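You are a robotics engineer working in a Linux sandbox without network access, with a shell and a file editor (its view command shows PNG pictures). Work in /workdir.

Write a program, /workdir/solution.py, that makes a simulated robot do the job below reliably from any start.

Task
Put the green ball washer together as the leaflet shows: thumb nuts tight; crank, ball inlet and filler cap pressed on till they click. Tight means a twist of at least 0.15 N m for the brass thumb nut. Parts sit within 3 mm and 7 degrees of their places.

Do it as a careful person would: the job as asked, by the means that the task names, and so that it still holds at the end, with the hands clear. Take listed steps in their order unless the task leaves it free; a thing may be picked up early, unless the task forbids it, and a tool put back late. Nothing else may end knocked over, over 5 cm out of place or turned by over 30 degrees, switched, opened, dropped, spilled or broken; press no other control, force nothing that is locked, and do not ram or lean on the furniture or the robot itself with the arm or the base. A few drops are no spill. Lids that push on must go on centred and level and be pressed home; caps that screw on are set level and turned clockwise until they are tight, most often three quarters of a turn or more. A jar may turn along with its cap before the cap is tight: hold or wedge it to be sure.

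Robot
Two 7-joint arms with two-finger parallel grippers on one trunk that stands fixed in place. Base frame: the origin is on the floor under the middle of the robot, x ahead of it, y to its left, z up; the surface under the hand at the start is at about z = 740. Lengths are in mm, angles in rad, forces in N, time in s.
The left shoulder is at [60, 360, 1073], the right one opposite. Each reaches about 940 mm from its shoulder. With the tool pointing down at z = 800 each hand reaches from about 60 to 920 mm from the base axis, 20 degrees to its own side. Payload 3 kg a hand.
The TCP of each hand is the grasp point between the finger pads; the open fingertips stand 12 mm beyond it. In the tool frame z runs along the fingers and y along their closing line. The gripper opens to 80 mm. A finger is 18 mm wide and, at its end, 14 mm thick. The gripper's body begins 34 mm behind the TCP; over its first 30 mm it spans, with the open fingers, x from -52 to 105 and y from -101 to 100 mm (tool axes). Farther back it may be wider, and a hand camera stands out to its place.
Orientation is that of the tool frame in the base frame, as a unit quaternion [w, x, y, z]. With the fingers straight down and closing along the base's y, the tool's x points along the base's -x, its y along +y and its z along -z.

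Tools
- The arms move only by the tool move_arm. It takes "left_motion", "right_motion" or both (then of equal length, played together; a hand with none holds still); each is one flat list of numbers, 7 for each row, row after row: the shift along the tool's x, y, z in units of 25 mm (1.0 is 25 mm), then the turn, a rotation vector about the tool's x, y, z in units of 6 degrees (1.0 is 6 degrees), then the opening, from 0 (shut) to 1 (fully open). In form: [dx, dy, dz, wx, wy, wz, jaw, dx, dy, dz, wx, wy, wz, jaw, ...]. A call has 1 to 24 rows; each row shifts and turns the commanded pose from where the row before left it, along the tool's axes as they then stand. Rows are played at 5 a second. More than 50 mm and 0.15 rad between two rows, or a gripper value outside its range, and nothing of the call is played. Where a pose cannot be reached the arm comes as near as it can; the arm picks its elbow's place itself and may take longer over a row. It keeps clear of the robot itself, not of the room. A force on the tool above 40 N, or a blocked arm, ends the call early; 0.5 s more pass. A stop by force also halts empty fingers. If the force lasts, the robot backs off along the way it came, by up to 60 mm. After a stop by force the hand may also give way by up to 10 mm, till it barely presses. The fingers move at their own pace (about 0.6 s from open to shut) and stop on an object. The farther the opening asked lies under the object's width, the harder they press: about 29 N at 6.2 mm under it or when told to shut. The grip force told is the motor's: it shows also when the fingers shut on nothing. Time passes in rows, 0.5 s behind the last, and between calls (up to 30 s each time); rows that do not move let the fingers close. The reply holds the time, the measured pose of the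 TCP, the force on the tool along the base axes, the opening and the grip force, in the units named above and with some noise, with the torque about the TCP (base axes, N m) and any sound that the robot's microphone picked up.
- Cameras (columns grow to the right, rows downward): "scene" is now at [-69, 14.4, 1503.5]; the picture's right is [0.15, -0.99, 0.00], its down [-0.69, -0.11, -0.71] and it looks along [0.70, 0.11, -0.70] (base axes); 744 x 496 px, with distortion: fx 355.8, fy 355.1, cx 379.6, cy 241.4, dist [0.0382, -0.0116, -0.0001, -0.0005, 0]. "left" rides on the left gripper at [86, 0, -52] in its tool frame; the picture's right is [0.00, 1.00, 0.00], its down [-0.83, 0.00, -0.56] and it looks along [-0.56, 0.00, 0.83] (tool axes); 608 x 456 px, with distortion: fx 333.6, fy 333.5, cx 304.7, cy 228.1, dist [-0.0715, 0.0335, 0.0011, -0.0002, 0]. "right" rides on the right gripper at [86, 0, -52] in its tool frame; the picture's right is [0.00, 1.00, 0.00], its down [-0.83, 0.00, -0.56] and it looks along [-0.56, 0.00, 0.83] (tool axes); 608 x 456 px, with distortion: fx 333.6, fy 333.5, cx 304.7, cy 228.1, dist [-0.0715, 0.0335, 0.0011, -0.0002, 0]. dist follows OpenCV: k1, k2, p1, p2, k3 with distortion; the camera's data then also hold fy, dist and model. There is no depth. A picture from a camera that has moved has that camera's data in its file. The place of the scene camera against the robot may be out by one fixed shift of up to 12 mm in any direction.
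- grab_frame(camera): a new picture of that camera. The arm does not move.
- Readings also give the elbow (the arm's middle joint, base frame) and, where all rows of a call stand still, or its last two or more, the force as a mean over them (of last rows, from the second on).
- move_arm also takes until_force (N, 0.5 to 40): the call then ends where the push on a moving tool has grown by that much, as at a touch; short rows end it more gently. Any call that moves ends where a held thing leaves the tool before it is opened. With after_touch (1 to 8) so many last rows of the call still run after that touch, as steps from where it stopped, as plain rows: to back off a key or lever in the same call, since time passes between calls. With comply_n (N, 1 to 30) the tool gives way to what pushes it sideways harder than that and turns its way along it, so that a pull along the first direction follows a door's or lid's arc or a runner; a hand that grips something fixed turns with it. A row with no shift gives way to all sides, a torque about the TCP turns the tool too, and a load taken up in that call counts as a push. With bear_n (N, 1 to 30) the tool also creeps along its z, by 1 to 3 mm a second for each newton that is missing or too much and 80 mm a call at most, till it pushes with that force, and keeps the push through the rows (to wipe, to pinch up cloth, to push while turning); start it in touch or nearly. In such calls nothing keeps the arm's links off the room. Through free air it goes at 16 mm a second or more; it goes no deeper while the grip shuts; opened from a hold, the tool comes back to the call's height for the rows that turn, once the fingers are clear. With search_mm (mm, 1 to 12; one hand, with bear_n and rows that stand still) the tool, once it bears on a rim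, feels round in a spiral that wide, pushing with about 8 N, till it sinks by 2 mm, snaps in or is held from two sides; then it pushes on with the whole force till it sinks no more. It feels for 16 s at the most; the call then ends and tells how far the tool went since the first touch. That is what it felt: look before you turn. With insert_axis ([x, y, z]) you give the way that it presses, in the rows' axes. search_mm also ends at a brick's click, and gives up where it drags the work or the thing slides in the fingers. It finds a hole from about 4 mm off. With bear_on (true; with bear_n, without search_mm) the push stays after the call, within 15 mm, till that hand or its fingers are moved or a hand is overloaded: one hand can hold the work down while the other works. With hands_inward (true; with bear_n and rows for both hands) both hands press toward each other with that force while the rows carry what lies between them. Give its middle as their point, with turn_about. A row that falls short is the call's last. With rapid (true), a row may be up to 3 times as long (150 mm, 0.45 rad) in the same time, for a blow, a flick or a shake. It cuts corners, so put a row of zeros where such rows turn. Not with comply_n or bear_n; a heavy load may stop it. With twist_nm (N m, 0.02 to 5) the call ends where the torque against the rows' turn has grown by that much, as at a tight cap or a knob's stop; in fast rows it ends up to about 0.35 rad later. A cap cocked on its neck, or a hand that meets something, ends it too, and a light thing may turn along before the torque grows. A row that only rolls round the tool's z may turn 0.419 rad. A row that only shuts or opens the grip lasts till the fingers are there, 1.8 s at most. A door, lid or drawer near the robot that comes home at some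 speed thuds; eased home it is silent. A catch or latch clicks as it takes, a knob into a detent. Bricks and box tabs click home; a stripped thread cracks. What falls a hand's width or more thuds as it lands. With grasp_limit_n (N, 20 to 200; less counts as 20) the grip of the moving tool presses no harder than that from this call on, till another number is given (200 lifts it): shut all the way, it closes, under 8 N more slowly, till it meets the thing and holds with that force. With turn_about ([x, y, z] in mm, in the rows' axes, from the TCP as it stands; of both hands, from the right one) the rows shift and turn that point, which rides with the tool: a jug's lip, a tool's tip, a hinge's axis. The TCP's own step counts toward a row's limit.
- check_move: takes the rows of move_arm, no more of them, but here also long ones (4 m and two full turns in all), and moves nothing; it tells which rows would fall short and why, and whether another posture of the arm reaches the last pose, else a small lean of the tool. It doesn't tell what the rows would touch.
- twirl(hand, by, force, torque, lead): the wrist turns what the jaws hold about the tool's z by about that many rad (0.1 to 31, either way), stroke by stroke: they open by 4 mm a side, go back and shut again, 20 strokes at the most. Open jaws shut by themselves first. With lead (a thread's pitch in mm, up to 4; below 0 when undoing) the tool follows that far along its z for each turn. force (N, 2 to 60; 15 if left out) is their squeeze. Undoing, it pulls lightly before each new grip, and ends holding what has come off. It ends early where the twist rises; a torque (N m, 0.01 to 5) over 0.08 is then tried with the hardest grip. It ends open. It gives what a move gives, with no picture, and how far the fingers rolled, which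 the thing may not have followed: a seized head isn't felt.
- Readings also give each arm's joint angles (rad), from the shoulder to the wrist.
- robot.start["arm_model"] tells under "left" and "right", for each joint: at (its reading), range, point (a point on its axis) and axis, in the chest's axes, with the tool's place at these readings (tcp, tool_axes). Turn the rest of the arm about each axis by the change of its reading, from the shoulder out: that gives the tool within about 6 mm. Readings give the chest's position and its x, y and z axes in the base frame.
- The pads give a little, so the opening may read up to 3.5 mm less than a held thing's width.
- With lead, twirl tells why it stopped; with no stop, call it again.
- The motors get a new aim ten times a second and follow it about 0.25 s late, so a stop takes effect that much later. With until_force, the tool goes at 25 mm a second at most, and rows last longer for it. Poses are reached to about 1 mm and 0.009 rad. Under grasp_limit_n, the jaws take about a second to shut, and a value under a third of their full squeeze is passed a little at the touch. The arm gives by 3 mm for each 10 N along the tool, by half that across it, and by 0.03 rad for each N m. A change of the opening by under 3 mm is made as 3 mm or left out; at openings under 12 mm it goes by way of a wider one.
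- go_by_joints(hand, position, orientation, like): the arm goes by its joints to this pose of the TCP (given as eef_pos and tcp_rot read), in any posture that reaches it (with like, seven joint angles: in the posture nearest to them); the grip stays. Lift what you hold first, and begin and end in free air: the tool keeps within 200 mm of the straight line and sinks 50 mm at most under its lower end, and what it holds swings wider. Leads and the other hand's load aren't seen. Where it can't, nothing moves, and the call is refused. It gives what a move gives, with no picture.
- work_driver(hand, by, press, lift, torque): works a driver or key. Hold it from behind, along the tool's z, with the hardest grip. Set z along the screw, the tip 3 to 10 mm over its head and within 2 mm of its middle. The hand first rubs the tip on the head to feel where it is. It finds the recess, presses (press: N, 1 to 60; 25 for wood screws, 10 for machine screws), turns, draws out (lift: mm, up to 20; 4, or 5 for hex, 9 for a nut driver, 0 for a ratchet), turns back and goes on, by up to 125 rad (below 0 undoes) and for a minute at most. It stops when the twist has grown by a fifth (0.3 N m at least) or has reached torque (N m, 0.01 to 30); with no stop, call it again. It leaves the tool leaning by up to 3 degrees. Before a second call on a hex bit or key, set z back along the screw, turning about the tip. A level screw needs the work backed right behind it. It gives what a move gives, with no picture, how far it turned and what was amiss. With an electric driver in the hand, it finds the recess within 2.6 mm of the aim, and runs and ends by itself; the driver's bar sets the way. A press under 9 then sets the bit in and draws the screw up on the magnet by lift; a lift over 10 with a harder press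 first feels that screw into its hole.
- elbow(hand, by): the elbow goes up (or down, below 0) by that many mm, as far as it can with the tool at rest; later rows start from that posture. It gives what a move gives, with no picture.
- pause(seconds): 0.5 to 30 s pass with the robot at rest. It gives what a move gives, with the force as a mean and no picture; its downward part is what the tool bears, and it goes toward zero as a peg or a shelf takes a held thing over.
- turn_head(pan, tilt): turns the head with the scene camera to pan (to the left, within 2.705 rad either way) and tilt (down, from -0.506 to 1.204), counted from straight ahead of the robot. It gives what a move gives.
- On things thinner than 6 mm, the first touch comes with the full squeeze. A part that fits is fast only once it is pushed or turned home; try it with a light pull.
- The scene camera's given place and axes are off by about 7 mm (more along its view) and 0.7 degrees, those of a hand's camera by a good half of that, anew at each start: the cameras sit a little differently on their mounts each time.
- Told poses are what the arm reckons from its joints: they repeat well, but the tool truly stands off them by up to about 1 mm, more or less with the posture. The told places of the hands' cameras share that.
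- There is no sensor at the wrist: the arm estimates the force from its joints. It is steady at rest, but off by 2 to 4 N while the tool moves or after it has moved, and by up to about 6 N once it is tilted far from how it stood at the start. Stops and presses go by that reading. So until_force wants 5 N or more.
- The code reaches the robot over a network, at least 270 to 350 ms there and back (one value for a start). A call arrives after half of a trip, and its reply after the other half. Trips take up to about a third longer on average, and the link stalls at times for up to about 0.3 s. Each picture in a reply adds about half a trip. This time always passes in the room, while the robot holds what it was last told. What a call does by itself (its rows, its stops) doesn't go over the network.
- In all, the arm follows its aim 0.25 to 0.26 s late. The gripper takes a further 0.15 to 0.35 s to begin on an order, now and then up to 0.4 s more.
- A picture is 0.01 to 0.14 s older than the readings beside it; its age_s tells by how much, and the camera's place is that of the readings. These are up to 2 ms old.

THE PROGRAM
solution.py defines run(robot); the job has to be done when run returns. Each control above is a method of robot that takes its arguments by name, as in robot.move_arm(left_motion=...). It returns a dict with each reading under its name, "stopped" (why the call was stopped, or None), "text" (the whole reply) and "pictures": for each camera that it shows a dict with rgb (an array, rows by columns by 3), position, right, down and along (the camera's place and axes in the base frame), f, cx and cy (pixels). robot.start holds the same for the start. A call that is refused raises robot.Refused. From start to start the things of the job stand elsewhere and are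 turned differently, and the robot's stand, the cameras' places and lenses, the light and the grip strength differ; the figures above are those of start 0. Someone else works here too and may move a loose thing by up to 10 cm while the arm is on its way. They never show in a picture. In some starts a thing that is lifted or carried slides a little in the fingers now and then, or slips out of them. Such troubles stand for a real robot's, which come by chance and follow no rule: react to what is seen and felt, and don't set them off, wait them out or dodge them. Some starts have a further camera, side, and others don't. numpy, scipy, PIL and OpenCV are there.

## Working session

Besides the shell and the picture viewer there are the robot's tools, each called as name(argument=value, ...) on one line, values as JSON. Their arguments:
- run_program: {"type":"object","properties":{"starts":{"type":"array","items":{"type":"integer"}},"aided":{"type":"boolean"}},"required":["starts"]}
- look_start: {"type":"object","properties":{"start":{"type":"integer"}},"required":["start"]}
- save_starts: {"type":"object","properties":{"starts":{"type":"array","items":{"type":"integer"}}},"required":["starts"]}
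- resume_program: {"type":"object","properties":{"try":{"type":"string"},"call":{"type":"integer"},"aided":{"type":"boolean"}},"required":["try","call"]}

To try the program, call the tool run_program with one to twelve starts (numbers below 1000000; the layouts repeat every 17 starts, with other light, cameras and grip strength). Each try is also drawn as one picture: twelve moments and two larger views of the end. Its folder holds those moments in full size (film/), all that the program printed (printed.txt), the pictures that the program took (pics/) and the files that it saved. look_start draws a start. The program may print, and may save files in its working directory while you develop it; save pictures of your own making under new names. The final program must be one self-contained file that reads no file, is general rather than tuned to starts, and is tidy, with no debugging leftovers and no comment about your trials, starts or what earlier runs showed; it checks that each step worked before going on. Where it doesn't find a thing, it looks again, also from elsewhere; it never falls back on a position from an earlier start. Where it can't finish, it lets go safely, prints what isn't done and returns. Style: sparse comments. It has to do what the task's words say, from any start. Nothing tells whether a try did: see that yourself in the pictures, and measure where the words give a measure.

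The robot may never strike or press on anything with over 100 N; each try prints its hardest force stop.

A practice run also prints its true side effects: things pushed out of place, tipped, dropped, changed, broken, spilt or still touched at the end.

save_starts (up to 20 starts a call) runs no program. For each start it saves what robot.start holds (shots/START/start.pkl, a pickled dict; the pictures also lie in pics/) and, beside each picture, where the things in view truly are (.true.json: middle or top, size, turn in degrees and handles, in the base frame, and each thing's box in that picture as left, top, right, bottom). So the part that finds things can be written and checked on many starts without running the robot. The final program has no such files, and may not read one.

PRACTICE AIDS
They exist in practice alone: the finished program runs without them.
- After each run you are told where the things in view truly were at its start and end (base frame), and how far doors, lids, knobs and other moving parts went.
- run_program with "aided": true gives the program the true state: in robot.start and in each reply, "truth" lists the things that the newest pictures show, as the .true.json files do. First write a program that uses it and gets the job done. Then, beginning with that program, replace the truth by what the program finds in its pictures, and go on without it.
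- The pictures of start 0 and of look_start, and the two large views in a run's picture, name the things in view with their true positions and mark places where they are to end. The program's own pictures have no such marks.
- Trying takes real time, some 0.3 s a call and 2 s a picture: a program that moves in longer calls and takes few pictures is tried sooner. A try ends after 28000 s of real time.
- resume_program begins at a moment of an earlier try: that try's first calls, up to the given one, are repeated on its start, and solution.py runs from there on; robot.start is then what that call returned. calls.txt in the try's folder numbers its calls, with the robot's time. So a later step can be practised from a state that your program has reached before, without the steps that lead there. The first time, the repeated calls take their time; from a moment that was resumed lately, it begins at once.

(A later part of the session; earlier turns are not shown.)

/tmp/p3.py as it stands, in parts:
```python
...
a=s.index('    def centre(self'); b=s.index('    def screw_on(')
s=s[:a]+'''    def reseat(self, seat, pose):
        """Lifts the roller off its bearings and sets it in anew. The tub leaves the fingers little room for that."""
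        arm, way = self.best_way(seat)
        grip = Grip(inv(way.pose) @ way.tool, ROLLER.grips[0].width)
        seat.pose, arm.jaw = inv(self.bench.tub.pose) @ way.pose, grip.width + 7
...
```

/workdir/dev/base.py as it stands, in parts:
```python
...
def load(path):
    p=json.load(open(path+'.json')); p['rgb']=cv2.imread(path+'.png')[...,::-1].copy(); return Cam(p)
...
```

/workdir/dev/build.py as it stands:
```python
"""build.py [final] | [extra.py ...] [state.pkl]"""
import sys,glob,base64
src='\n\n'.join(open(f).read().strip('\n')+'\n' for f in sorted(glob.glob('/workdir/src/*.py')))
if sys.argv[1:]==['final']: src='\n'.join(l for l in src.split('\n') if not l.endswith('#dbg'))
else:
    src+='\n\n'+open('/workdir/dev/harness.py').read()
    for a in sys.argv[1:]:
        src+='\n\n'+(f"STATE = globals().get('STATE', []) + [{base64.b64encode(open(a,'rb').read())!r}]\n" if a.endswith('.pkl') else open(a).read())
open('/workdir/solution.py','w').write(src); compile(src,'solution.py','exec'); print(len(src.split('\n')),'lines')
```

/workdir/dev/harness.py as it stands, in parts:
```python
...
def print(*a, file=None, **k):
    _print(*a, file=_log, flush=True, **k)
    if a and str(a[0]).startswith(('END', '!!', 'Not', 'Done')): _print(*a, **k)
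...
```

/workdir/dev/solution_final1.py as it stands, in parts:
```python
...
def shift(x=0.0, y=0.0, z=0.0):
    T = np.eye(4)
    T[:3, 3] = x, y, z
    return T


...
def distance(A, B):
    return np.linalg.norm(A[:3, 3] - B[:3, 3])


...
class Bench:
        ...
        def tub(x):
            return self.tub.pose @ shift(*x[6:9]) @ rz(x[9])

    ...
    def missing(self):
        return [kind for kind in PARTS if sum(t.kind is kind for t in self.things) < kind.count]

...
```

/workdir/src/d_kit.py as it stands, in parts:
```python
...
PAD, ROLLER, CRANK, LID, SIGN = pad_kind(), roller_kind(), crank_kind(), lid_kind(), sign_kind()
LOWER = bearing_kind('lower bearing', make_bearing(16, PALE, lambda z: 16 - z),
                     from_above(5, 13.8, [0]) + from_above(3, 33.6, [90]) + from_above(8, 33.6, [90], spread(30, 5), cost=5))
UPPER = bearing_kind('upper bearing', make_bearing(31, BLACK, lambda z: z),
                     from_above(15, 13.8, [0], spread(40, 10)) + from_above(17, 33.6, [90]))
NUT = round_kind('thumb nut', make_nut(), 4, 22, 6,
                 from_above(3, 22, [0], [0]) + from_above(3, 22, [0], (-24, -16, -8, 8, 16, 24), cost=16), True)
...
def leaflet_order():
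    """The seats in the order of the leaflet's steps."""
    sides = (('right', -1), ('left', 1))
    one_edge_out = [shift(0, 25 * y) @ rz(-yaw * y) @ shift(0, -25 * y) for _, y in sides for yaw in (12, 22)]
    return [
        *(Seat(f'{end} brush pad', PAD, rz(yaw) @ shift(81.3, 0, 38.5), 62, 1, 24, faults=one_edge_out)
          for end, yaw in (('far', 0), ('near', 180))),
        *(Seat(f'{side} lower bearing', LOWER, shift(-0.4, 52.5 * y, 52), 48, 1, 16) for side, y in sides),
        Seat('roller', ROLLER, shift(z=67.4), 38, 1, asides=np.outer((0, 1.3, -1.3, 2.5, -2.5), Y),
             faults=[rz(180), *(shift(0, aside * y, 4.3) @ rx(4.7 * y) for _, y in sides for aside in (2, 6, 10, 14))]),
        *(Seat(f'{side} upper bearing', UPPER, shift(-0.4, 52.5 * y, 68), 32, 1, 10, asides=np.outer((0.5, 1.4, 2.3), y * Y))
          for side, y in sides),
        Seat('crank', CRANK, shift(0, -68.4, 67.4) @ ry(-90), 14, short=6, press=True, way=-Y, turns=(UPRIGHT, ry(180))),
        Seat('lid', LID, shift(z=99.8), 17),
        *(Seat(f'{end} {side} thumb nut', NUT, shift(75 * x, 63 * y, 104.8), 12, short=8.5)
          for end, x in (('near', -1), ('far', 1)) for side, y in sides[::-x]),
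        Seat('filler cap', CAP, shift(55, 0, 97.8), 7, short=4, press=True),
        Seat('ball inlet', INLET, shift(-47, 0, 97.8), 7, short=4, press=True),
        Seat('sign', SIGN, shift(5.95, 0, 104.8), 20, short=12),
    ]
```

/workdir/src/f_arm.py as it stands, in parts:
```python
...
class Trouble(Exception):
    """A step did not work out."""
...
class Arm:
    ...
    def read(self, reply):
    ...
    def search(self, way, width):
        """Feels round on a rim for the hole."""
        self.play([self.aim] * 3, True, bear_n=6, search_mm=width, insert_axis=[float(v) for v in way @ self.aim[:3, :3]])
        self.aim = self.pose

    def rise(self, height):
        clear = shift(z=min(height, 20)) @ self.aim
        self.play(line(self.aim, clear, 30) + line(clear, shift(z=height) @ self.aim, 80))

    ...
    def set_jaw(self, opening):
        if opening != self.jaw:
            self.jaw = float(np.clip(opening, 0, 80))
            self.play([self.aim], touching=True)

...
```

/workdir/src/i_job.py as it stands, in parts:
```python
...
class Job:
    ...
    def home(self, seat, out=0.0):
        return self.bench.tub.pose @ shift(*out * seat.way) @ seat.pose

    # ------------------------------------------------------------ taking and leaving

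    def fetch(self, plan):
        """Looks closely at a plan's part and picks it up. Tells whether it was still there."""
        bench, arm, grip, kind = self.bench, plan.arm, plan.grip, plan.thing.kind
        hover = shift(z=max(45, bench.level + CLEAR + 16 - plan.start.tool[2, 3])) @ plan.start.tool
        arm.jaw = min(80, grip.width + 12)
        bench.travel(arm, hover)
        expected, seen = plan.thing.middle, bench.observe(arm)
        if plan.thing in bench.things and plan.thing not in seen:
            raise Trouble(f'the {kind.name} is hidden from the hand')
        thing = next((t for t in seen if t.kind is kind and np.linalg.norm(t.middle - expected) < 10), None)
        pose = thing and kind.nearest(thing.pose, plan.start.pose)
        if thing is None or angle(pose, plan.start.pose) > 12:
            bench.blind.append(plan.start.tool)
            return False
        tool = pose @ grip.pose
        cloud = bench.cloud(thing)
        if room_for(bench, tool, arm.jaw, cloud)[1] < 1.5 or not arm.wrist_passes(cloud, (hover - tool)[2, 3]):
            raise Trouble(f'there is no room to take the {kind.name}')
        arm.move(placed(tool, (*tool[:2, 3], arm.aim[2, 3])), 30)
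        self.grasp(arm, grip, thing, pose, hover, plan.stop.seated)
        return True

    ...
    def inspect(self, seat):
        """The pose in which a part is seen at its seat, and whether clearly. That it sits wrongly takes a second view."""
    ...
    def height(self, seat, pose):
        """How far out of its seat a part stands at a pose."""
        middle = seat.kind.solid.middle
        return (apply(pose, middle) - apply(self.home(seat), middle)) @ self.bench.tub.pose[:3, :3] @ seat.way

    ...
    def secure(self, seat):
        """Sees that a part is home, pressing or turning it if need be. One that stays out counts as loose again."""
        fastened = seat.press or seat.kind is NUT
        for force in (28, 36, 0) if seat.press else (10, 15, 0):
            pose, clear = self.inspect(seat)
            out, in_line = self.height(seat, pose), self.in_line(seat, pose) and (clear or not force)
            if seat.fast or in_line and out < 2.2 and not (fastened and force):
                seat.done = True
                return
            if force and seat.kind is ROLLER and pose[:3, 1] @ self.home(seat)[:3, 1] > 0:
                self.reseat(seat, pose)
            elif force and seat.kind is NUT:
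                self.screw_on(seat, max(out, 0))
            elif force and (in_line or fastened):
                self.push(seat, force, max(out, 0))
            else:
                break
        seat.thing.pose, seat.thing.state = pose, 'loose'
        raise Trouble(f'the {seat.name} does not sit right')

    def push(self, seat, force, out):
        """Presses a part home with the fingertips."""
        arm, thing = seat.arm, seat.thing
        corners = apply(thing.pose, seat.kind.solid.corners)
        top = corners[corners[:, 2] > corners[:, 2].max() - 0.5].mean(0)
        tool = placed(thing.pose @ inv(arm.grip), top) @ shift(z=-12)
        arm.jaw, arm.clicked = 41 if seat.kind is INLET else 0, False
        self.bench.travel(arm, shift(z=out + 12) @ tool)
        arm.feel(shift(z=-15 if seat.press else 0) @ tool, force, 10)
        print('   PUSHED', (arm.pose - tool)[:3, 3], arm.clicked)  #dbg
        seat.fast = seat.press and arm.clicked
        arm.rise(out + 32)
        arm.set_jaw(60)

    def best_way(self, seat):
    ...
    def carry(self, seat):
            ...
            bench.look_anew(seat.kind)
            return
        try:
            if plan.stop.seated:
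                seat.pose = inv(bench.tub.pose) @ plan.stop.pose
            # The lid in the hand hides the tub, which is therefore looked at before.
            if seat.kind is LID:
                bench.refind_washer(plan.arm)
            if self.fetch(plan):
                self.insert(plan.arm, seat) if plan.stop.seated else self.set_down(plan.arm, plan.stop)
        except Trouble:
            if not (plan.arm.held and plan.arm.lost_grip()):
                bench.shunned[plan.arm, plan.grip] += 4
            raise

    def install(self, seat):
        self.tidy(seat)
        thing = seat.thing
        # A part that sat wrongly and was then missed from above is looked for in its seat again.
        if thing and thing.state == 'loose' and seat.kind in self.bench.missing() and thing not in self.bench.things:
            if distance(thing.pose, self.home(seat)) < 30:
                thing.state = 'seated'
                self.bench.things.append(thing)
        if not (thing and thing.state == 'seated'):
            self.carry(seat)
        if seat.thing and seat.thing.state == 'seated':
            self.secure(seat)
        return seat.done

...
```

View /workdir/v/a.png

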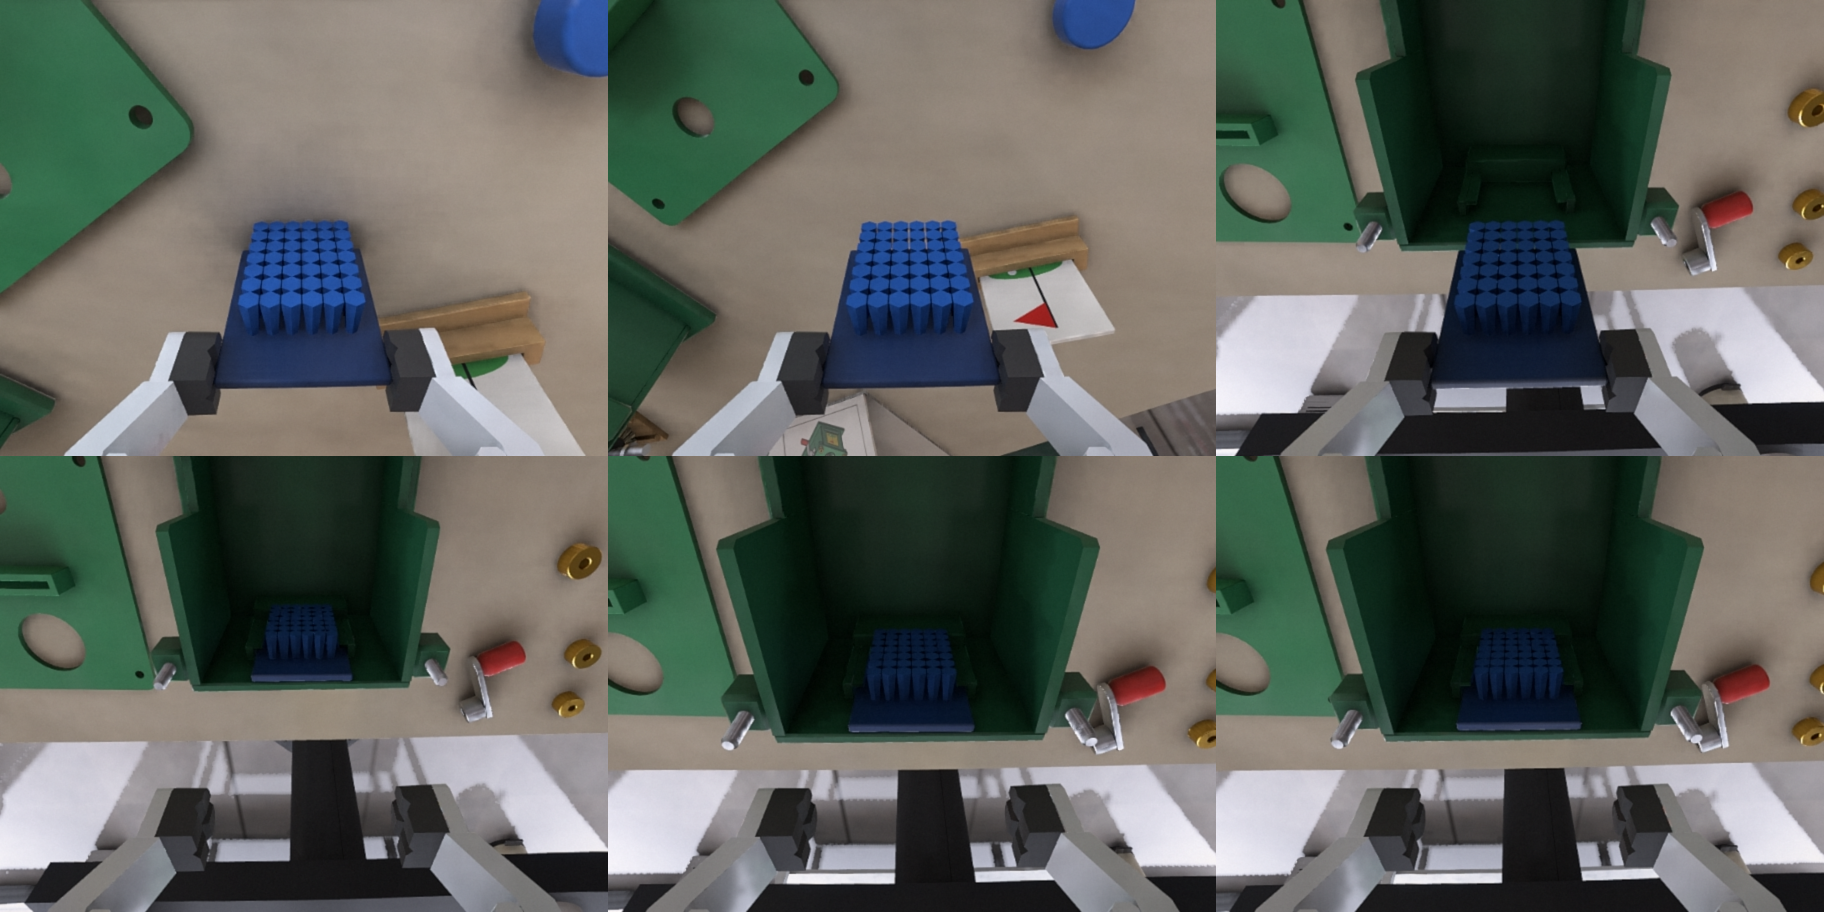

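```bash
cd /workdir && python3 - <<'E'
from PIL import Image,ImageDraw
import glob
fs=sorted(f for f in glob.glob('/workdir/runs/043_start186/pics/*.png'))
print([f.split('/')[-1][:-4] for f in fs])
E
cp runs/043_start186/film.png v/a.png; printf 'SEATS=(0,3)\n' > /tmp/s3.py; python3 dev/build.py /tmp/s3.py
```

```text
['000_left', '000_right', '000_scene', '004_scene', '007_right', '009_right', '012_right', '014_right', '018_right', '021_right', '023_right', '028_left', '030_left', '034_left', '036_left', '040_left', '043_left', '045_left', '048_left', '053_left', '058_left', '061_left', '066_left', '068_left', '072_left', '080_left', '083_left', '093_left', '103_right', '107_right', '116_right', '126_left', '135_left', '143_left', '147_left', '150_left', '153_left', '161_left', '164_right', '169_right', '171_right', '174_right', '180_right', '184_left', '188_left', '191_left', '196_right', '198_right', '201_right', '203_right', '205_right', '207_right', '209_right', '212_right', '214_right', '216_right', '218_right', '222_left', '224_left', '226_left', '228_left', '230_left', '232_left', '235_left', '237_left', '240_right', '242_right', '244_right', '247_right', '249_right', '251_right', '253_right', '255_right', '257_right', '259_right', '262_right', '265_left', '267_left', '269_left', '271_left', '273_left', '276_left', '278_left', '280_left']
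2560 lines
```

View /workdir/v/a.png

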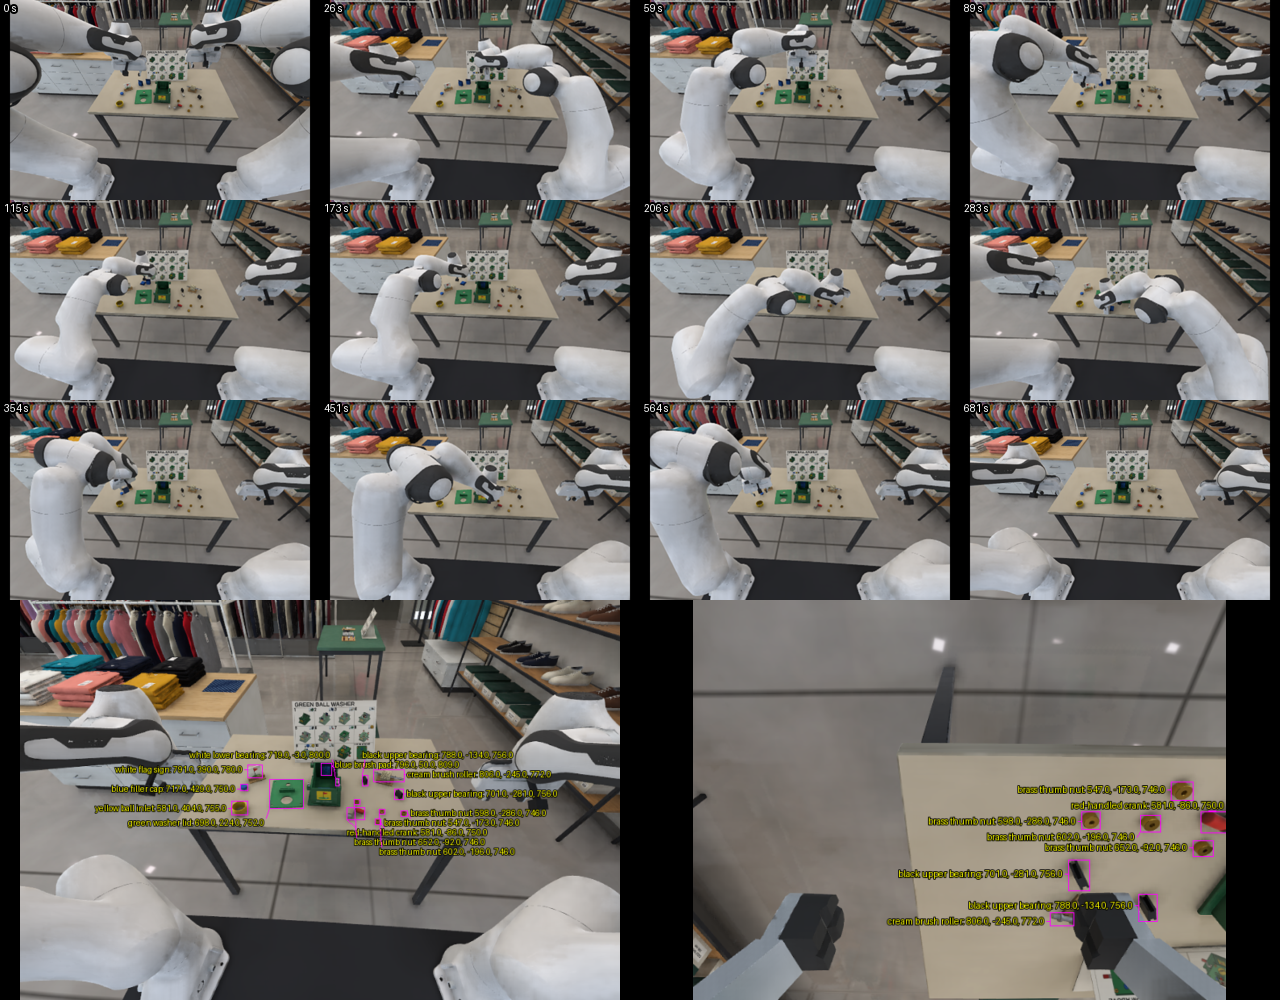

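```bash
cd /workdir && printf 'SEATS=(0,4)\n' > /tmp/s3.py; python3 dev/build.py /tmp/s3.py; sed -n 135,165p runs/043_start186/calls.txt; python3 - <<'E'
import json,glob
for f in sorted(glob.glob('/workdir/runs/043_start186/pics/*.json')):
    n=int(f.split('/')[-1][:3])
    if 140<n<200:
        p=json.load(open(f)); print(f.split('/')[-1],[round(v) for v in p['position']],[round(v,2) for v in p['along']])
E
```

```text
2560 lines
135 407.1 s move_arm
136 408.5 s move_arm
137 408.8 s grab_frame
138 412.1 s move_arm
139 412.4 s grab_frame
140 415.7 s move_arm
141 417.3 s move_arm
142 417.6 s grab_frame
143 419.0 s move_arm
144 420.4 s move_arm
145 424.0 s move_arm
146 425.7 s move_arm
147 428.5 s move_arm
148 428.8 s grab_frame
149 435.3 s move_arm
150 439.8 s move_arm
151 440.1 s grab_frame
152 442.1 s move_arm
153 446.2 s move_arm
154 447.8 s move_arm
155 448.1 s grab_frame
156 451.5 s move_arm
157 451.8 s grab_frame
158 454.3 s move_arm
159 456.1 s move_arm
160 460.6 s move_arm
161 465.1 s move_arm
162 465.4 s grab_frame
163 471.1 s move_arm
164 471.4 s grab_frame
165 477.8 s move_arm
143_left.json [608, 296, 895] [0.4, 0.4, -0.83]
147_left.json [607, 294, 851] [0.39, 0.4, -0.83]
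150_left.json [607, 294, 921] [0.39, 0.4, -0.83]
153_left.json [553, 50, 962] [0.56, -0.0, -0.83]
161_left.json [549, 51, 975] [0.57, -0.01, -0.82]
164_right.json [646, -172, 894] [0.52, 0.2, -0.83]
169_right.json [648, -172, 809] [0.52, 0.21, -0.83]
171_right.json [648, -173, 918] [0.52, 0.21, -0.83]
174_right.json [633, -3, 919] [0.56, 0.0, -0.83]
180_right.json [633, -4, 934] [0.57, 0.0, -0.82]
184_left.json [487, -12, 877] [0.7, -0.03, -0.72]
188_left.json [487, -11, 795] [0.7, -0.03, -0.72]
191_left.json [487, -11, 902] [0.7, -0.03, -0.72]
196_right.json [473, 39, 988] [0.41, -0.0, -0.91]
198_right.json [555, -50, 954] [0.14, 0.38, -0.91]
```

run_program(starts=[186,193], aided=false)

```text
start 186: the program ran to its end; ended at 253 s after 108 calls; force stops 0; side effects: none; picture: runs/044_start186/film.png
truly, at the start (base frame, mm): blue brush pad middle [883.0, 207.0, 770.0], turned -96.0 degrees; white lower bearing middle [581.0, -15.0, 748.0], turned -92.0 degrees; black upper bearing middle [788.0, -134.0, 756.0], turned -67.0 degrees; blue brush pad middle [856.0, 280.0, 770.0], turned -112.0 degrees; white lower bearing middle [727.0, -140.0, 748.0], turned -69.0 degrees; black upper bearing middle [701.0, -281.0, 756.0], turned -59.0 degrees; cream brush roller middle [806.0, -245.0, 772.0], turned -18.0 degrees; green washer lid middle [698.0, 224.0, 752.0], turned -84.0 degrees; white flag sign middle [791.0, 390.0, 780.0], turned -59.0 degrees; red-handled crank middle [581.0, -86.0, 750.0], turned -24.0 degrees; brass thumb nut middle [652.0, -92.0, 746.0], turned -75.0 degrees; brass thumb nut middle [547.0, -173.0, 746.0], turned -84.0 degrees; brass thumb nut middle [602.0, -196.0, 746.0], turned -57.0 degrees; brass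 thumb nut middle [598.0, -286.0, 746.0], turned -57.0 degrees; yellow ball inlet middle [581.0, 404.0, 755.0], turned -92.0 degrees; blue filler cap middle [717.0, 429.0, 750.0], turned -91.0 degrees
truly, at the end (base frame, mm): blue brush pad middle [644.0, 50.0, 809.0], turned 90.0 degrees; white lower bearing middle [720.0, 102.0, 800.0], turned -90.0 degrees; black upper bearing middle [788.0, -134.0, 756.0], turned -67.0 degrees; blue brush pad middle [795.0, 50.0, 809.0], turned -90.0 degrees; white lower bearing middle [720.0, -2.0, 800.0], turned -90.0 degrees; black upper bearing middle [701.0, -281.0, 756.0], turned -59.0 degrees; cream brush roller middle [806.0, -245.0, 772.0], turned -18.0 degrees; green washer lid middle [698.0, 224.0, 752.0], turned -84.0 degrees; white flag sign middle [791.0, 390.0, 780.0], turned -59.0 degrees; red-handled crank middle [581.0, -86.0, 750.0], turned -24.0 degrees; brass thumb nut middle [652.0, -92.0, 746.0], turned -75.0 degrees; brass thumb nut middle [547.0, -173.0, 746.0], turned -84.0 degrees; brass thumb nut middle [602.0, -196.0, 746.0], turned -57.0 degrees; brass thumb nut middle [598.0, -286.0, 746.0], turned -57.0 degrees; yellow ball inlet middle [581.0, 404.0, 755.0], turned -92.0 degrees; blue filler cap middle [717.0, 429.0, 750.0], turned -91.0 degrees
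Not fitted ['roller', 'right upper bearing', 'left upper bearing', 'crank', 'lid', 'near right thumb nut', 'near left thumb nut', 'far left thumb nut', 'far right thumb nut', 'filler cap', 'ball inlet', 'sign'] unsure []
TROUBLES [] {'SEARCHED': 1}
END calls 108 robot time 253 real 314 cpu 31

start 193: the program ran to its end; ended at 318 s after 129 calls; force stops 0; side effects: none; picture: runs/044_start193/film.png
truly, at the start (base frame, mm): blue brush pad middle [849.0, 194.0, 770.0], turned -91.0 degrees; white lower bearing middle [763.0, -49.0, 748.0], turned -91.0 degrees; black upper bearing middle [784.0, -264.0, 756.0], turned -103.0 degrees; blue brush pad middle [809.0, 316.0, 770.0], turned -125.0 degrees; white lower bearing middle [657.0, -208.0, 748.0], turned -86.0 degrees; black upper bearing middle [713.0, -226.0, 756.0], turned -76.0 degrees; cream brush roller middle [856.0, -138.0, 772.0], turned -24.0 degrees; green washer lid middle [660.0, 244.0, 752.0], turned -92.0 degrees; white flag sign middle [903.0, 339.0, 780.0], turned -112.0 degrees; red-handled crank middle [572.0, -109.0, 750.0], turned 26.0 degrees; brass thumb nut middle [671.0, -145.0, 746.0], turned -107.0 degrees; brass thumb nut middle [594.0, -308.0, 746.0], turned -81.0 degrees; brass thumb nut middle [545.0, -193.0, 746.0], turned -75.0 degrees; brass thumb nut middle [597.0, -182.0, 746.0], turned -92.0 degrees; yellow ball inlet middle [558.0, 384.0, 755.0], turned -66.0 degrees; blue filler cap middle [790.0, 428.0, 750.0], turned -67.0 degrees
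truly, at the end (base frame, mm): blue brush pad middle [795.0, 49.0, 809.0], turned -90.0 degrees; white lower bearing middle [720.0, 102.0, 800.0], turned 90.0 degrees; black upper bearing middle [784.0, -264.0, 756.0], turned -103.0 degrees; blue brush pad middle [644.0, 50.0, 809.0], turned 90.0 degrees; white lower bearing middle [720.0, -3.0, 800.0], turned -90.0 degrees; black upper bearing middle [713.0, -226.0, 756.0], turned -76.0 degrees; cream brush roller middle [856.0, -138.0, 772.0], turned -24.0 degrees; green washer lid middle [660.0, 244.0, 752.0], turned -92.0 degrees; white flag sign middle [903.0, 339.0, 780.0], turned -112.0 degrees; red-handled crank middle [572.0, -109.0, 750.0], turned 26.0 degrees; brass thumb nut middle [671.0, -145.0, 746.0], turned -107.0 degrees; brass thumb nut middle [594.0, -308.0, 746.0], turned -81.0 degrees; brass thumb nut middle [545.0, -193.0, 746.0], turned -75.0 degrees; brass thumb nut middle [597.0, -182.0, 746.0], turned -92.0 degrees; yellow ball inlet middle [558.0, 384.0, 755.0], turned -66.0 degrees; blue filler cap middle [790.0, 428.0, 750.0], turned -67.0 degrees
Not fitted ['roller', 'right upper bearing', 'left upper bearing', 'crank', 'lid', 'near right thumb nut', 'near left thumb nut', 'far left thumb nut', 'far right thumb nut', 'filler cap', 'ball inlet', 'sign'] unsure []
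TROUBLES [] {'STOPOVER': 1, 'SEARCHED': 1, 'LOST': 1}
END calls 129 robot time 317 real 401 cpu 39
```

```bash
cd /workdir; grep -n "=====\|seated\|PUSHED\|CAL\|washer\|rise\|SEARCH" runs/044_start193/log.txt | cut -c1-200; echo; grep -h "seated" runs/042_*/log.txt | wc -l
```

```text
31:CAL right [2.1 -1.6 2.8 | 0.5 0.6 -0.0] [0.42 0.12 0.09] tub [718.8 50.6 740.3 | 0.0 0.0 0.1] leaflet [957.4 -67.3 740.3 | 0.0 0.0 -4.0]
79:CAL left [0.1 0.3 -1.1 | 0.1 0.5 0.6] [ 0.8  -1.13 -0.06] tub [720.0 49.4 740.9 | 0.0 0.0 0.0] leaflet [960.1 -68.6 740.9 | 0.0 0.0 -4.0]
94:===== far brush pad
112:     washer [-0.23 -0.23  0.01] [0.79]
116:   rise 16.0 left 16.9
120:     washer [ 0.15  0.09 -0.02] [0.77]
121:   seated 1.92 [0.5 -0.6 1.0 | -0.2 -0.3 0.2] False [0.94 0.72 0.91 0.74]
122:===== near brush pad
141:     washer [0.44 0.51 0.06] [0.77]
145:   rise 18.0 left 18.5
149:     washer [ 0.05 -0.01 -0.01] [0.74]
150:   seated 1.89 [0.5 -0.5 2.2 | 0.1 -0.2 0.0] False [0.85 0.65 0.78 0.6 ]
151:===== right lower bearing
174:     washer [-0.97  0.88  0.02] [0.76]
180:   rise 2.0 left 1.0
184:     washer [-0.49 -0.05  0.07] [0.77]
185:   seated 1.88 [-0.2 -0.4 -0.2 | 0.0 -0.2 -0.0] False []
186:===== left lower bearing
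224:     washer [ 1.6  -1.51 -0.11] [0.72]
228:     washer [-0.16  0.02 -0.01] [0.74]
233:   rise 2.0 left 45.9
235:   SEARCHED [-0.81 -0.18  0.19]
240:     washer [ 0.11  0.18 -0.03] [0.79]
241:   seated 1.83 [-0.2 -0.0 0.2 | 0.1 -0.1 -0.4] False []

208
```

```bash
cd /workdir && python3 - <<'E'
import glob,re,collections
import numpy as np
D=collections.defaultdict(list)
for f in sorted(glob.glob('/workdir/runs/0[34]*/log.txt')):
    run=f.split('/')[-2]
    if int(run[:3])<36: continue
    seat=None
    for l in open(f):
        if l.startswith('====='): seat=l[6:].strip()
        m=re.match(r'\s+seated ([\d.]+) \[(\S+) (\S+) (\S+) \| (\S+) (\S+) (\S+)\] (\w+)',l)
        if m: D[seat].append((run,*map(float,m.groups()[:7])))
for s,v in D.items():
    z=np.array([x[4] for x in v])
    print(f'{s:22s} n {len(v)} z pct', np.percentile(z,[0,5,25,50,75,95,100]).round(1), [(x[0][4:],x[4]) for x in v if abs(x[4])>1.8][:12])
E
```

```text
near brush pad         n 34 z pct [-1.3 -1.1 -0.6  0.8  1.3  2.   2.4] [('start154', 2.4), ('start154', 1.9), ('start193', 2.2)]
far right thumb nut    n 52 z pct [-1.  -0.7 -0.2  0.8  5.5  6.   6.3] [('start138', 6.1), ('start205', 5.2), ('start207', 5.8), ('start209', 6.0), ('start214', 5.2), ('start161', 5.2), ('start162', 5.6), ('start164', 6.0), ('start164', 3.3), ('start165', 5.9), ('start166', 5.6), ('start168', 5.6)]
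far brush pad          n 37 z pct [-0.4 -0.2  0.9  1.3  1.6  2.7  3.2] [('start206', 2.6), ('start162', 3.2), ('start163', 2.3), ('start165', 2.3), ('start180', 3.2)]
right lower bearing    n 32 z pct [-0.9 -0.7 -0.3  0.   0.5  0.9  1.2] []
left lower bearing     n 32 z pct [-0.9 -0.6 -0.2  0.1  0.3  0.6  0.6] []
lid                    n 27 z pct [-0.8 -0.6 -0.5 -0.3 -0.2 -0.1  0.1] []
near right thumb nut   n 32 z pct [-1.7 -1.4 -0.4 -0.2  0.1  6.8 12.1] [('start214', 8.7), ('start214', 12.1), ('start180', 5.3)]
filler cap             n 27 z pct [-0.8 -0.7 -0.2 -0.1  0.   0.2  1. ] []
sign                   n 30 z pct [-3.1 -1.2  0.3  0.6  1.  11.5 15.9] [('start214', 7.8), ('start214', 3.4), ('start214', 14.6), ('start214', 4.7), ('start164', 1.9), ('start168', -1.9), ('start176', 15.9), ('start176', -3.1)]
roller                 n 39 z pct [-2.  -1.1 -0.8 -0.4 -0.1  3.8  4. ] [('start163', 3.1), ('start163', 3.8), ('start163', 4.0), ('start163', 2.3), ('start163', 3.6), ('start163', 3.9), ('start180', -2.0)]
right upper bearing    n 31 z pct [-0.5 -0.4 -0.   0.1  0.6  2.6  3. ] [('start212', 3.0), ('start212', 2.5), ('start212', 2.7)]
left upper bearing     n 28 z pct [-2.  -0.8 -0.2 -0.1  0.1  0.4  0.5] [('start180', -2.0)]
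crank                  n 27 z pct [-0.8 -0.7 -0.4 -0.3  0.   0.2  0.4] []
ball inlet             n 26 z pct [-0.1  0.   0.2  0.3  0.6  0.7  1.7] []
near left thumb nut    n 22 z pct [-1.7 -1.1 -0.3 -0.1  0.   0.5  0.8] []
far left thumb nut     n 28 z pct [-0.7 -0.6 -0.2  0.2  1.   6.   8.1] [('start161', 5.2), ('start164', 8.1), ('start166', 5.8), ('start168', 6.1), ('start171', 5.5), ('start172', 5.7)]
```

```bash
cd /workdir && python3 - <<'E'
import glob,re
for f in sorted(glob.glob('/workdir/runs/0[34]*/log.txt')):
    run=f.split('/')[-2]
    if int(run[:3])<33: continue
    L=open(f).read().split('\n'); seat=None
    for i,l in enumerate(L):
        if l.startswith('====='): seat=l[6:].strip()
        if 'PUSHED' in l:
            b=next((x for x in L[i::-1] if 'seated' in x),''); a=next((x for x in L[i:] if 'seated' in x),'')
            print(run[:3],run[9:],seat,'|',b.strip()[7:48],'|',l.strip()[7:],re.search(r'F\[.*?\]',L[i-1]).group(0),'TOUCH' in L[i-1],'|',a.strip()[7:48])
E
```

```text
033 128 far brush pad | 1.7 [0.1 0.2 2.6 | 0.2 0.3 0.2] False [0. | [ 0.54 -0.09  1.4 ] False F[1.7, 1.8, 4.1] False | 1.66 [0.3 0.3 0.8 | -0.4 -0.1 1.1] False 
034 138 far brush pad | 1.87 [0.5 -0.2 2.5 | 0.1 0.4 0.2] False [ | [ 0.14 -0.16  1.25] False F[-1.2, -0.9, 1.3] False | 1.77 [0.4 -0.3 -0.1 | 0.1 -1.7 0.0] False
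036 154 near brush pad | 1.82 [0.5 -0.2 2.4 | -0.1 -0.1 0.3] False | [0.17 0.55 2.07] False F[-0.2, -0.7, 3.7] False | 1.87 [0.8 -0.2 1.9 | -0.2 -0.1 -0.2] Fals
038 206 far brush pad | 1.87 [0.6 0.5 2.6 | -0.2 0.1 0.1] False [ | [-0.23  0.13  1.05] False F[-0.6, -0.1, 1.8] False | 1.9 [0.9 0.4 0.8 | -0.0 -0.6 0.0] False [
038 212 right upper bearing | 1.81 [-0.2 -0.3 3.0 | 0.8 -0.6 -0.0] Fals | [-0.12  0.08  2.62] False F[-1.6, -1.3, 5.3] False | 1.74 [-0.0 -0.2 2.5 | 1.1 -0.9 -0.0] Fals
038 212 right upper bearing | 1.74 [-0.0 -0.2 2.5 | 1.1 -0.9 -0.0] Fals | [ 0.11 -0.17  2.52] False F[-0.6, -1.2, 2.0] False | 1.76 [0.1 -0.2 2.7 | 1.3 -0.8 -0.1] False
039 162 far brush pad | 1.87 [0.2 -0.3 3.2 | -0.3 0.7 0.1] False  | [ 0.17 -0.16  1.89] False F[-1.1, 1.0, 2.7] False | 1.86 [0.4 -0.5 1.2 | -0.2 -0.2 -0.1] Fals
039 163 far brush pad | 1.86 [0.6 -0.4 2.3 | 0.0 0.2 0.3] False [ | [-0.6  -0.22  1.3 ] False F[-3.3, 0.7, 3.0] False | 1.82 [0.7 -0.4 1.7 | 0.0 -0.0 0.2] False 
039 165 far brush pad | 1.85 [0.6 0.2 2.3 | -0.1 0.2 0.0] False [ | [ 0.21 -0.24  1.8 ] False F[-0.4, 2.3, 4.3] False | 1.85 [0.8 0.1 1.7 | -0.0 0.1 0.1] False [
042 180 far brush pad | 1.88 [0.2 0.5 3.2 | -0.1 0.5 -0.1] False  | [0.39 0.37 1.54] False F[-1.1, 0.7, 4.4] False | 1.8 [0.4 0.6 -0.4 | 0.3 -1.8 -0.7] False 
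```

```bash
cd /workdir && python3 - <<'E'
import glob,re
import numpy as np
rows=[]
for f in sorted(glob.glob('/workdir/runs/0[234]*/log.txt')):
    run=f.split('/')[-2]
    if int(run[:3])<28 or run[:3]=='038': continue
    L=open(f).read().split('\n')
    for i,l in enumerate(L):
        m=re.match(r'Trouble: the (.*) slipped out',l)
        if not m: continue
        name=m.group(1)
        j=next(k for k in range(i,0,-1) if ' move ' in L[k]); j0=next(k for k in range(j-1,0,-1) if ' move ' in L[k])
        pos=lambda s:np.array(eval(re.search(r'\[[-\d., ]+\]',s).group(0)))
        p,p0=pos(L[j]),pos(L[j0])
        row=re.search(r'row (\d+)',L[j]); n=re.search(r' n(\d+)',L[j]).group(1)
        q=None
        for k in range(i,min(i+120,len(L))):
            if L[k].startswith('PLAN'): break
            s=re.search(r'spot '+name+r' \[([^\]]+)\]',L[k])
            if s and any('+'+name in x for x in L[k:k+8] if 'observe' in x): q=np.array(s.group(1).split(),float); break
        d=None if q is None else np.linalg.norm((q-p)[:2])
        print(run[:3],run[9:],f'{name:14s}','from',p0.round(),'stop',p.round(),'row',row and row.group(1),'/',n,'found',q if q is None else q.round(),'d',d and round(d))
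E
```

```text
031 115 lower bearing  from [ 713. -146.  866.] stop [721. 102. 884.] row 14 / 14 found None d None
031 118 upper bearing  from [ 700. -282.  866.] stop [ 700. -275.  900.] row 5 / 18 found [ 673. -270.  748.] d 28
031 118 thumb nut      from [661. 113. 860.] stop [662. 113. 930.] row 10 / 10 found [637.  -2. 851.] d 118
031 118 thumb nut      from [636.  -3. 861.] stop [636.  -3. 915.] row 8 / 10 found None d None
031 119 brush pad      from [908. 282. 871.] stop [815. 202. 930.] row 15 / 24 found [907. 146. 750.] d 107
031 120 thumb nut      from [ 553. -290.  866.] stop [ 631. -156.  901.] row 10 / 20 found [ 606. -200.  746.] d 51
031 121 upper bearing  from [ 666. -167.  866.] stop [ 679. -103.  885.] row 8 / 15 found [ 671. -147.  756.] d 45
031 121 lid            from [648. 237. 759.] stop [648. 237. 854.] row 11 / 12 found [648. 239. 753.] d 2
031 121 lid            from [653. 238. 760.] stop [654. 239. 831.] row 9 / 12 found [647. 238. 753.] d 7
031 122 thumb nut      from [780.  99. 863.] stop [780.  98. 913.] row 8 / 10 found [780. 101. 852.] d 3
031 122 thumb nut      from [779.  99. 862.] stop [780.  99. 915.] row 8 / 10 found [779. 102. 852.] d 3
031 122 thumb nut      from [779. 101. 864.] stop [780. 102. 905.] row 7 / 10 found [755. -18. 852.] d 122
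031 122 thumb nut      from [755. -18. 863.] stop [755. -18. 909.] row 8 / 10 found [754. -18. 852.] d 1
031 122 thumb nut      from [756. -17. 863.] stop [756. -16. 910.] row 8 / 10 found [755. -17. 852.] d 1
031 122 thumb nut      from [756. -16. 863.] stop [756. -15. 910.] row 8 / 10 found [758. -14. 852.] d 2
031 122 thumb nut      from [758. -13. 863.] stop [759. -13. 912.] row 8 / 10 found [759. -13. 852.] d 0
031 122 thumb nut      from [760. -12. 862.] stop [759. -13. 912.] row 8 / 10 found [759. -13. 852.] d 1
031 122 thumb nut      from [759. -11. 862.] stop [760. -11. 911.] row 8 / 10 found None d None
031 125 ball inlet     from [558. 384. 866.] stop [605. 251. 914.] row 11 / 18 found [598. 380. 755.] d 129
031 127 thumb nut      from [ 548. -145.  755.] stop [ 548. -145.  803.] row 7 / 12 found [ 548. -148.  747.] d 3
031 127 thumb nut      from [ 579. -280.  866.] stop [ 678. -102.  900.] row 12 / 20 found [644. -14. 852.] d 94
031 127 thumb nut      from [644. -13. 861.] stop [644. -13. 892.] row 6 / 10 found [643. -12. 852.] d 1
031 127 thumb nut      from [643. -12. 861.] stop [643. -12. 889.] row 6 / 10 found [641. -11. 852.] d 2
031 127 thumb nut      from [641. -11. 860.] stop [642. -11. 890.] row 6 / 10 found [641. -10. 852.] d 1
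031 127 thumb nut      from [642. -11. 860.] stop [642. -11. 889.] row 6 / 10 found [641. -10. 852.] d 1
031 127 thumb nut      from [642. -11. 861.] stop [642. -11. 890.] row 6 / 10 found [641. -10. 852.] d 1
031 127 thumb nut      from [641. -11. 861.] stop [641. -11. 889.] row 6 / 10 found [642. -11. 852.] d 0
031 127 thumb nut      from [642. -12. 860.] stop [644. -11. 887.] row 6 / 10 found [641. -11. 852.] d 2
031 127 thumb nut      from [642. -11. 860.] stop [642. -11. 891.] row 6 / 10 found [642. -12. 852.] d 1
031 127 thumb nut      from [642. -12. 860.] stop [643. -12. 889.] row 6 / 10 found [642. -11. 852.] d 1
031 127 thumb nut      from [642. -11. 860.] stop [642. -12. 893.] row 6 / 10 found [642. -11. 852.] d 1
031 127 thumb nut      from [642. -11. 860.] stop [642. -11. 891.] row 6 / 10 found None d None
032 113 thumb nut      from [ 535. -146.  868.] stop [627. -56. 900.] row 9 / 17 found [597. -88. 747.] d 44
032 114 brush pad      from [896. 254. 871.] stop [817. 250. 960.] row 13 / 24 found [739. 479. 749.] d 242
032 114 lower bearing  from [857.  33. 867.] stop [757. 314. 900.] row 24 / 24 found [760. 306. 753.] d 9
032 116 crank          from [608. -60. 759.] stop [608. -60. 800.] row 7 / 12 found [580. -54. 751.] d 29
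032 128 brush pad      from [781. 276. 869.] stop [638. 245. 930.] row 20 / 24 found [641. 239. 770.] d 6
032 128 crank          from [550.  95. 754.] stop [550.  95. 817.] row 8 / 12 found [558.  79. 750.] d 18
032 128 crank          from [754.  19. 884.] stop [674.  41. 918.] row 5 / 16 found [691.  62. 750.] d 26
032 129 brush pad      from [875. 176. 869.] stop [821. 168. 930.] row 11 / 24 found [804. 201. 750.] d 37
033 144 sign           from [806. 404. 877.] stop [736.  88. 940.] row 11 / 13 found None d None
033 146 sign           from [801. 419. 876.] stop [748. 156. 927.] row 10 / 14 found None d None
034 138 thumb nut      from [ 636. -267.  867.] stop [ 636. -267.  887.] row 3 / 15 found [ 629. -269.  747.] d 8
034 149 lower bearing  from [ 556. -108.  757.] stop [ 557. -107.  834.] row 9 / 12 found [ 558. -107.  748.] d 1
034 153 thumb nut      from [ 562. -158.  756.] stop [ 562. -158.  841.] row 10 / 12 found [ 562. -172.  747.] d 15
034 153 thumb nut      from [ 584. -249.  758.] stop [ 584. -249.  779.] row 5 / 12 found [ 584. -249.  747.] d 1
034 154 brush pad      from [884. 292. 871.] stop [847. 183. 945.] row 12 / 17 found [881. 404. 750.] d 223
034 158 upper bearing  from [ 784. -234.  866.] stop [615. -57. 899.] row 14 / 24 found [ 775. -235.  747.] d 239
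039 159 upper bearing  from [ 714. -227.  867.] stop [720. -57. 886.] row 11 / 13 found [ 733. -236.  748.] d 180
039 159 upper bearing  from [ 783. -265.  768.] stop [ 783. -264.  867.] row 11 / 11 found [ 790. -240.  748.] d 26
039 159 crank          from [ 608. -120.  758.] stop [ 607. -120.  852.] row 11 / 12 found [632. -67. 751.] d 58
039 160 ball inlet     from [614. 467. 868.] stop [651. 274. 916.] row 13 / 17 found [686. 450. 757.] d 179
039 160 ball inlet     from [589. 339. 867.] stop [591. 336. 871.] row 11 / 23 found [554. 294. 757.] d 55
039 161 ball inlet     from [568. 401. 867.] stop [569. 397. 916.] row 6 / 18 found [564. 414. 756.] d 17
039 166 brush pad      from [889. 210. 802.] stop [889. 209. 872.] row 10 / 10 found [792. 209. 770.] d 97
039 166 brush pad      from [797. 206. 800.] stop [797. 206. 870.] row 10 / 10 found [830. 275. 750.] d 76
039 166 brush pad      from [695. 346. 880.] stop [695. 345. 827.] row 11 / 19 found [697. 400. 750.] d 54
039 166 thumb nut      from [ 578. -190.  754.] stop [ 579. -190.  866.] row 12 / 12 found [ 579. -190.  747.] d 0
039 169 thumb nut      from [ 546. -172.  867.] stop [590. -43. 901.] row 10 / 15 found [575. -84. 747.] d 44
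042 171 thumb nut      from [ 765. -220.  758.] stop [ 765. -220.  867.] row 12 / 12 found [ 764. -218.  747.] d 2
042 175 crank          from [638. -90. 756.] stop [638. -91. 866.] row 12 / 12 found [674. -74. 751.] d 40
042 179 thumb nut      from [ 633. -218.  758.] stop [ 633. -218.  841.] row 10 / 12 found [ 632. -219.  747.] d 1
042 179 thumb nut      from [ 633. -217.  758.] stop [ 634. -216.  867.] row 12 / 12 found [ 636. -221.  747.] d 5
```

```bash
cd /workdir && python3 - <<'E'
def sub(f,a,b):
    s=open(f).read(); assert s.count(a)==1,(f,a,s.count(a)); open(f,'w').write(s.replace(a,b))
sub('src/d_kit.py',"shift(81.3, 0, 38.5)","shift(81.3, 0, 39.3)")
J='src/i_job.py'
sub(J,'''        return self.bench.tub.pose @ shift(*out * seat.way) @ seat.pose
''','''        return self.bench.tub.pose @ shift(*out * seat.way) @ seat.pose

    def amiss(self, seat):
        """The part that was seen to sit wrongly in a seat and is still there, or None."""
        thing = seat.thing
        return thing if thing and thing.state == 'loose' and distance(thing.pose, self.home(seat)) < 30 else None
''')
sub(J,'''    def fetch(self, plan):
''','''    def fetch(self, plan, seat):
''')
sub(J,'''        if plan.thing in bench.things and plan.thing not in seen:
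            raise Trouble(f'the {kind.name} is hidden from the hand')
''','''        if plan.thing in bench.things and plan.thing not in seen:
            if plan.thing is not self.amiss(seat):
                raise Trouble(f'the {kind.name} is hidden from the hand')
            seen.append(plan.thing)
''')
sub(J,"if self.fetch(plan):","if self.fetch(plan, seat):")
sub(J,'''        thing = seat.thing
        # A part that sat wrongly and was then missed from above is looked for in its seat again.
        if thing and thing.state == 'loose' and seat.kind in self.bench.missing() and thing not in self.bench.things:
            if distance(thing.pose, self.home(seat)) < 30:
                thing.state = 'seated'
                self.bench.things.append(thing)
        if not (thing and thing.state == 'seated'):
''','''        thing = seat.thing
        # A part that sat wrongly and was then missed from above is looked for in its seat again.
        if self.amiss(seat) and seat.kind in self.bench.missing() and thing not in self.bench.things:
            thing.state = 'seated'
            self.bench.things.append(thing)
        if not (thing and thing.state == 'seated'):
''')
sub(J,'''        fastened = seat.press or seat.kind is NUT
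        for force in (28, 36, 0) if seat.press else (10, 15, 0):
            pose, clear = self.inspect(seat)
            out, in_line = self.height(seat, pose), self.in_line(seat, pose) and (clear or not force)
            if seat.fast or in_line and out < 2.2 and not (fastened and force):
''','''        fastened, felt = seat.press or seat.kind is NUT, np.inf
        for force in (28, 36, 0) if seat.press else (10, 15, 0):
            pose, clear = self.inspect(seat)
            out, in_line = self.height(seat, pose), self.in_line(seat, pose) and (clear or not force)
            if seat.fast or in_line and (out < 2.2 or out < 5 and felt < 2) and not (fastened and force):
''')
sub(J,"                self.push(seat, force, max(out, 0))\n","                felt = self.push(seat, force, max(out, 0))\n")
sub(J,'''        """Presses a part home with the fingertips."""''','''        """Presses a part home with the fingertips; returns how far out of its seat they then feel it."""''')
sub(J,'''        seat.fast = seat.press and arm.clicked
        arm.rise(out + 32)
        arm.set_jaw(60)
''','''        seat.fast, felt = seat.press and arm.clicked, (arm.pose - tool)[2, 3]
        arm.rise(out + 32)
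        arm.set_jaw(60)
        return felt
''')
E
cat dev/x_drop.py; cat dev/log.sh
cat > dev/x_alarm.py <<'E'
# practice only: the first verdict on some seats is overruled, to exercise taking a part back out
_secure = Job.secure
ALARMED = set()
def _sec(self, seat):
    if seat.name not in ALARMED and seat.kind in (PAD, LOWER, UPPER, LID, SIGN):
        ALARMED.add(seat.name)
        pose, _ = self.inspect(seat)
        seat.thing.pose, seat.thing.state = pose, 'loose'
        raise Trouble(f'INJECTED alarm on the {seat.name}')
    return _secure(self, seat)
Job.secure = _sec
E
python3 dev/build.py dev/x_alarm.py
```

```text
# practice only: let each part go once on its way, to try the recoveries
import random
PLANB = globals().get('PLANB')
ARMED = [None]; RNG = random.Random()
_play = Arm.play
def play(self, poses, touching=False, **how):
    who = {sys._getframe(k).f_code.co_name for k in range(1, 5)}
    if self.held and ARMED[0] is not None and not how and who & {'rise', 'travel'}:
        if ARMED[0] > len(poses): ARMED[0] -= len(poses)
        else:
            n = max(1, ARMED[0]); ARMED[0] = None; name = self.held.kind.name
            _play(self, poses[:n]); held, self.held = self.held, None
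            self.jaw = min(80, self.width + 14); _play(self, [self.aim] * 2, True)
            print('DROP', name, P6(self.pose @ self.grip), 'from', self.origin.pose[:3, 3].round())
            self.jaw = 0; _play(self, [self.aim] * 2, True); self.held = held; self.opening = 0.0
            raise Trouble(f'the {name} slipped out of the fingers')
    return _play(self, poses, touching, **how)
Arm.play = play
def work(j, spy):
    seed = int(abs(spy.start['right_eef_pos'][1]) * 10 + abs(spy.start['left_eef_pos'][0]) * 10); RNG.seed(seed + SALT)
    half = PLANB if PLANB is not None else RNG.random() < 0.5
    order = [8, 9, 12, 13, 14, 15] if half else list(range(8)); res = []; broken = False
    for i in order:
        s = j.seats[i]
        if s.done or broken and i in (4, 5, 6, 7, 9, 12, 13, 14, 15): continue
        print('=====', s.name); j.bench.shunned.clear(); ARMED[0] = RNG.randint(4, 26); n0 = spy.n
        try: ok = keep_trying(lambda: j.install(s), 24)
        except Stuck as e: print('Stuck', e); ok = False
        ARMED[0] = None; res.append(f"{s.name}:{'ok' if ok else 'FAIL'}{spy.n - n0}"); _print(res[-1], end=' | ')
        if not ok:
            keep_trying(j.tidy, 2); broken |= i in (2, 3, 4, 8)
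            if any(a.held for a in j.bench.arms): break
        keep_trying(j.put_washer_back, 2)
        checkpoint(j, spy, f's{i}')
    keep_trying(j.withdraw, 3)
SALT = 0
#!/bin/bash
# log.sh RUN [from-regex] : compact log
sed -n "/${2:-=====}/,\$p" /workdir/runs/$1*/log.txt | grep -v ' pic ' | sed "s/{'until_force': \([0-9.]*\)}/u\1/; s/ q3 [-0-9.]*//; s/ move / /; s/, / /g; s/  */ /g" | cut -c1-${W:-190}
2577 lines
```

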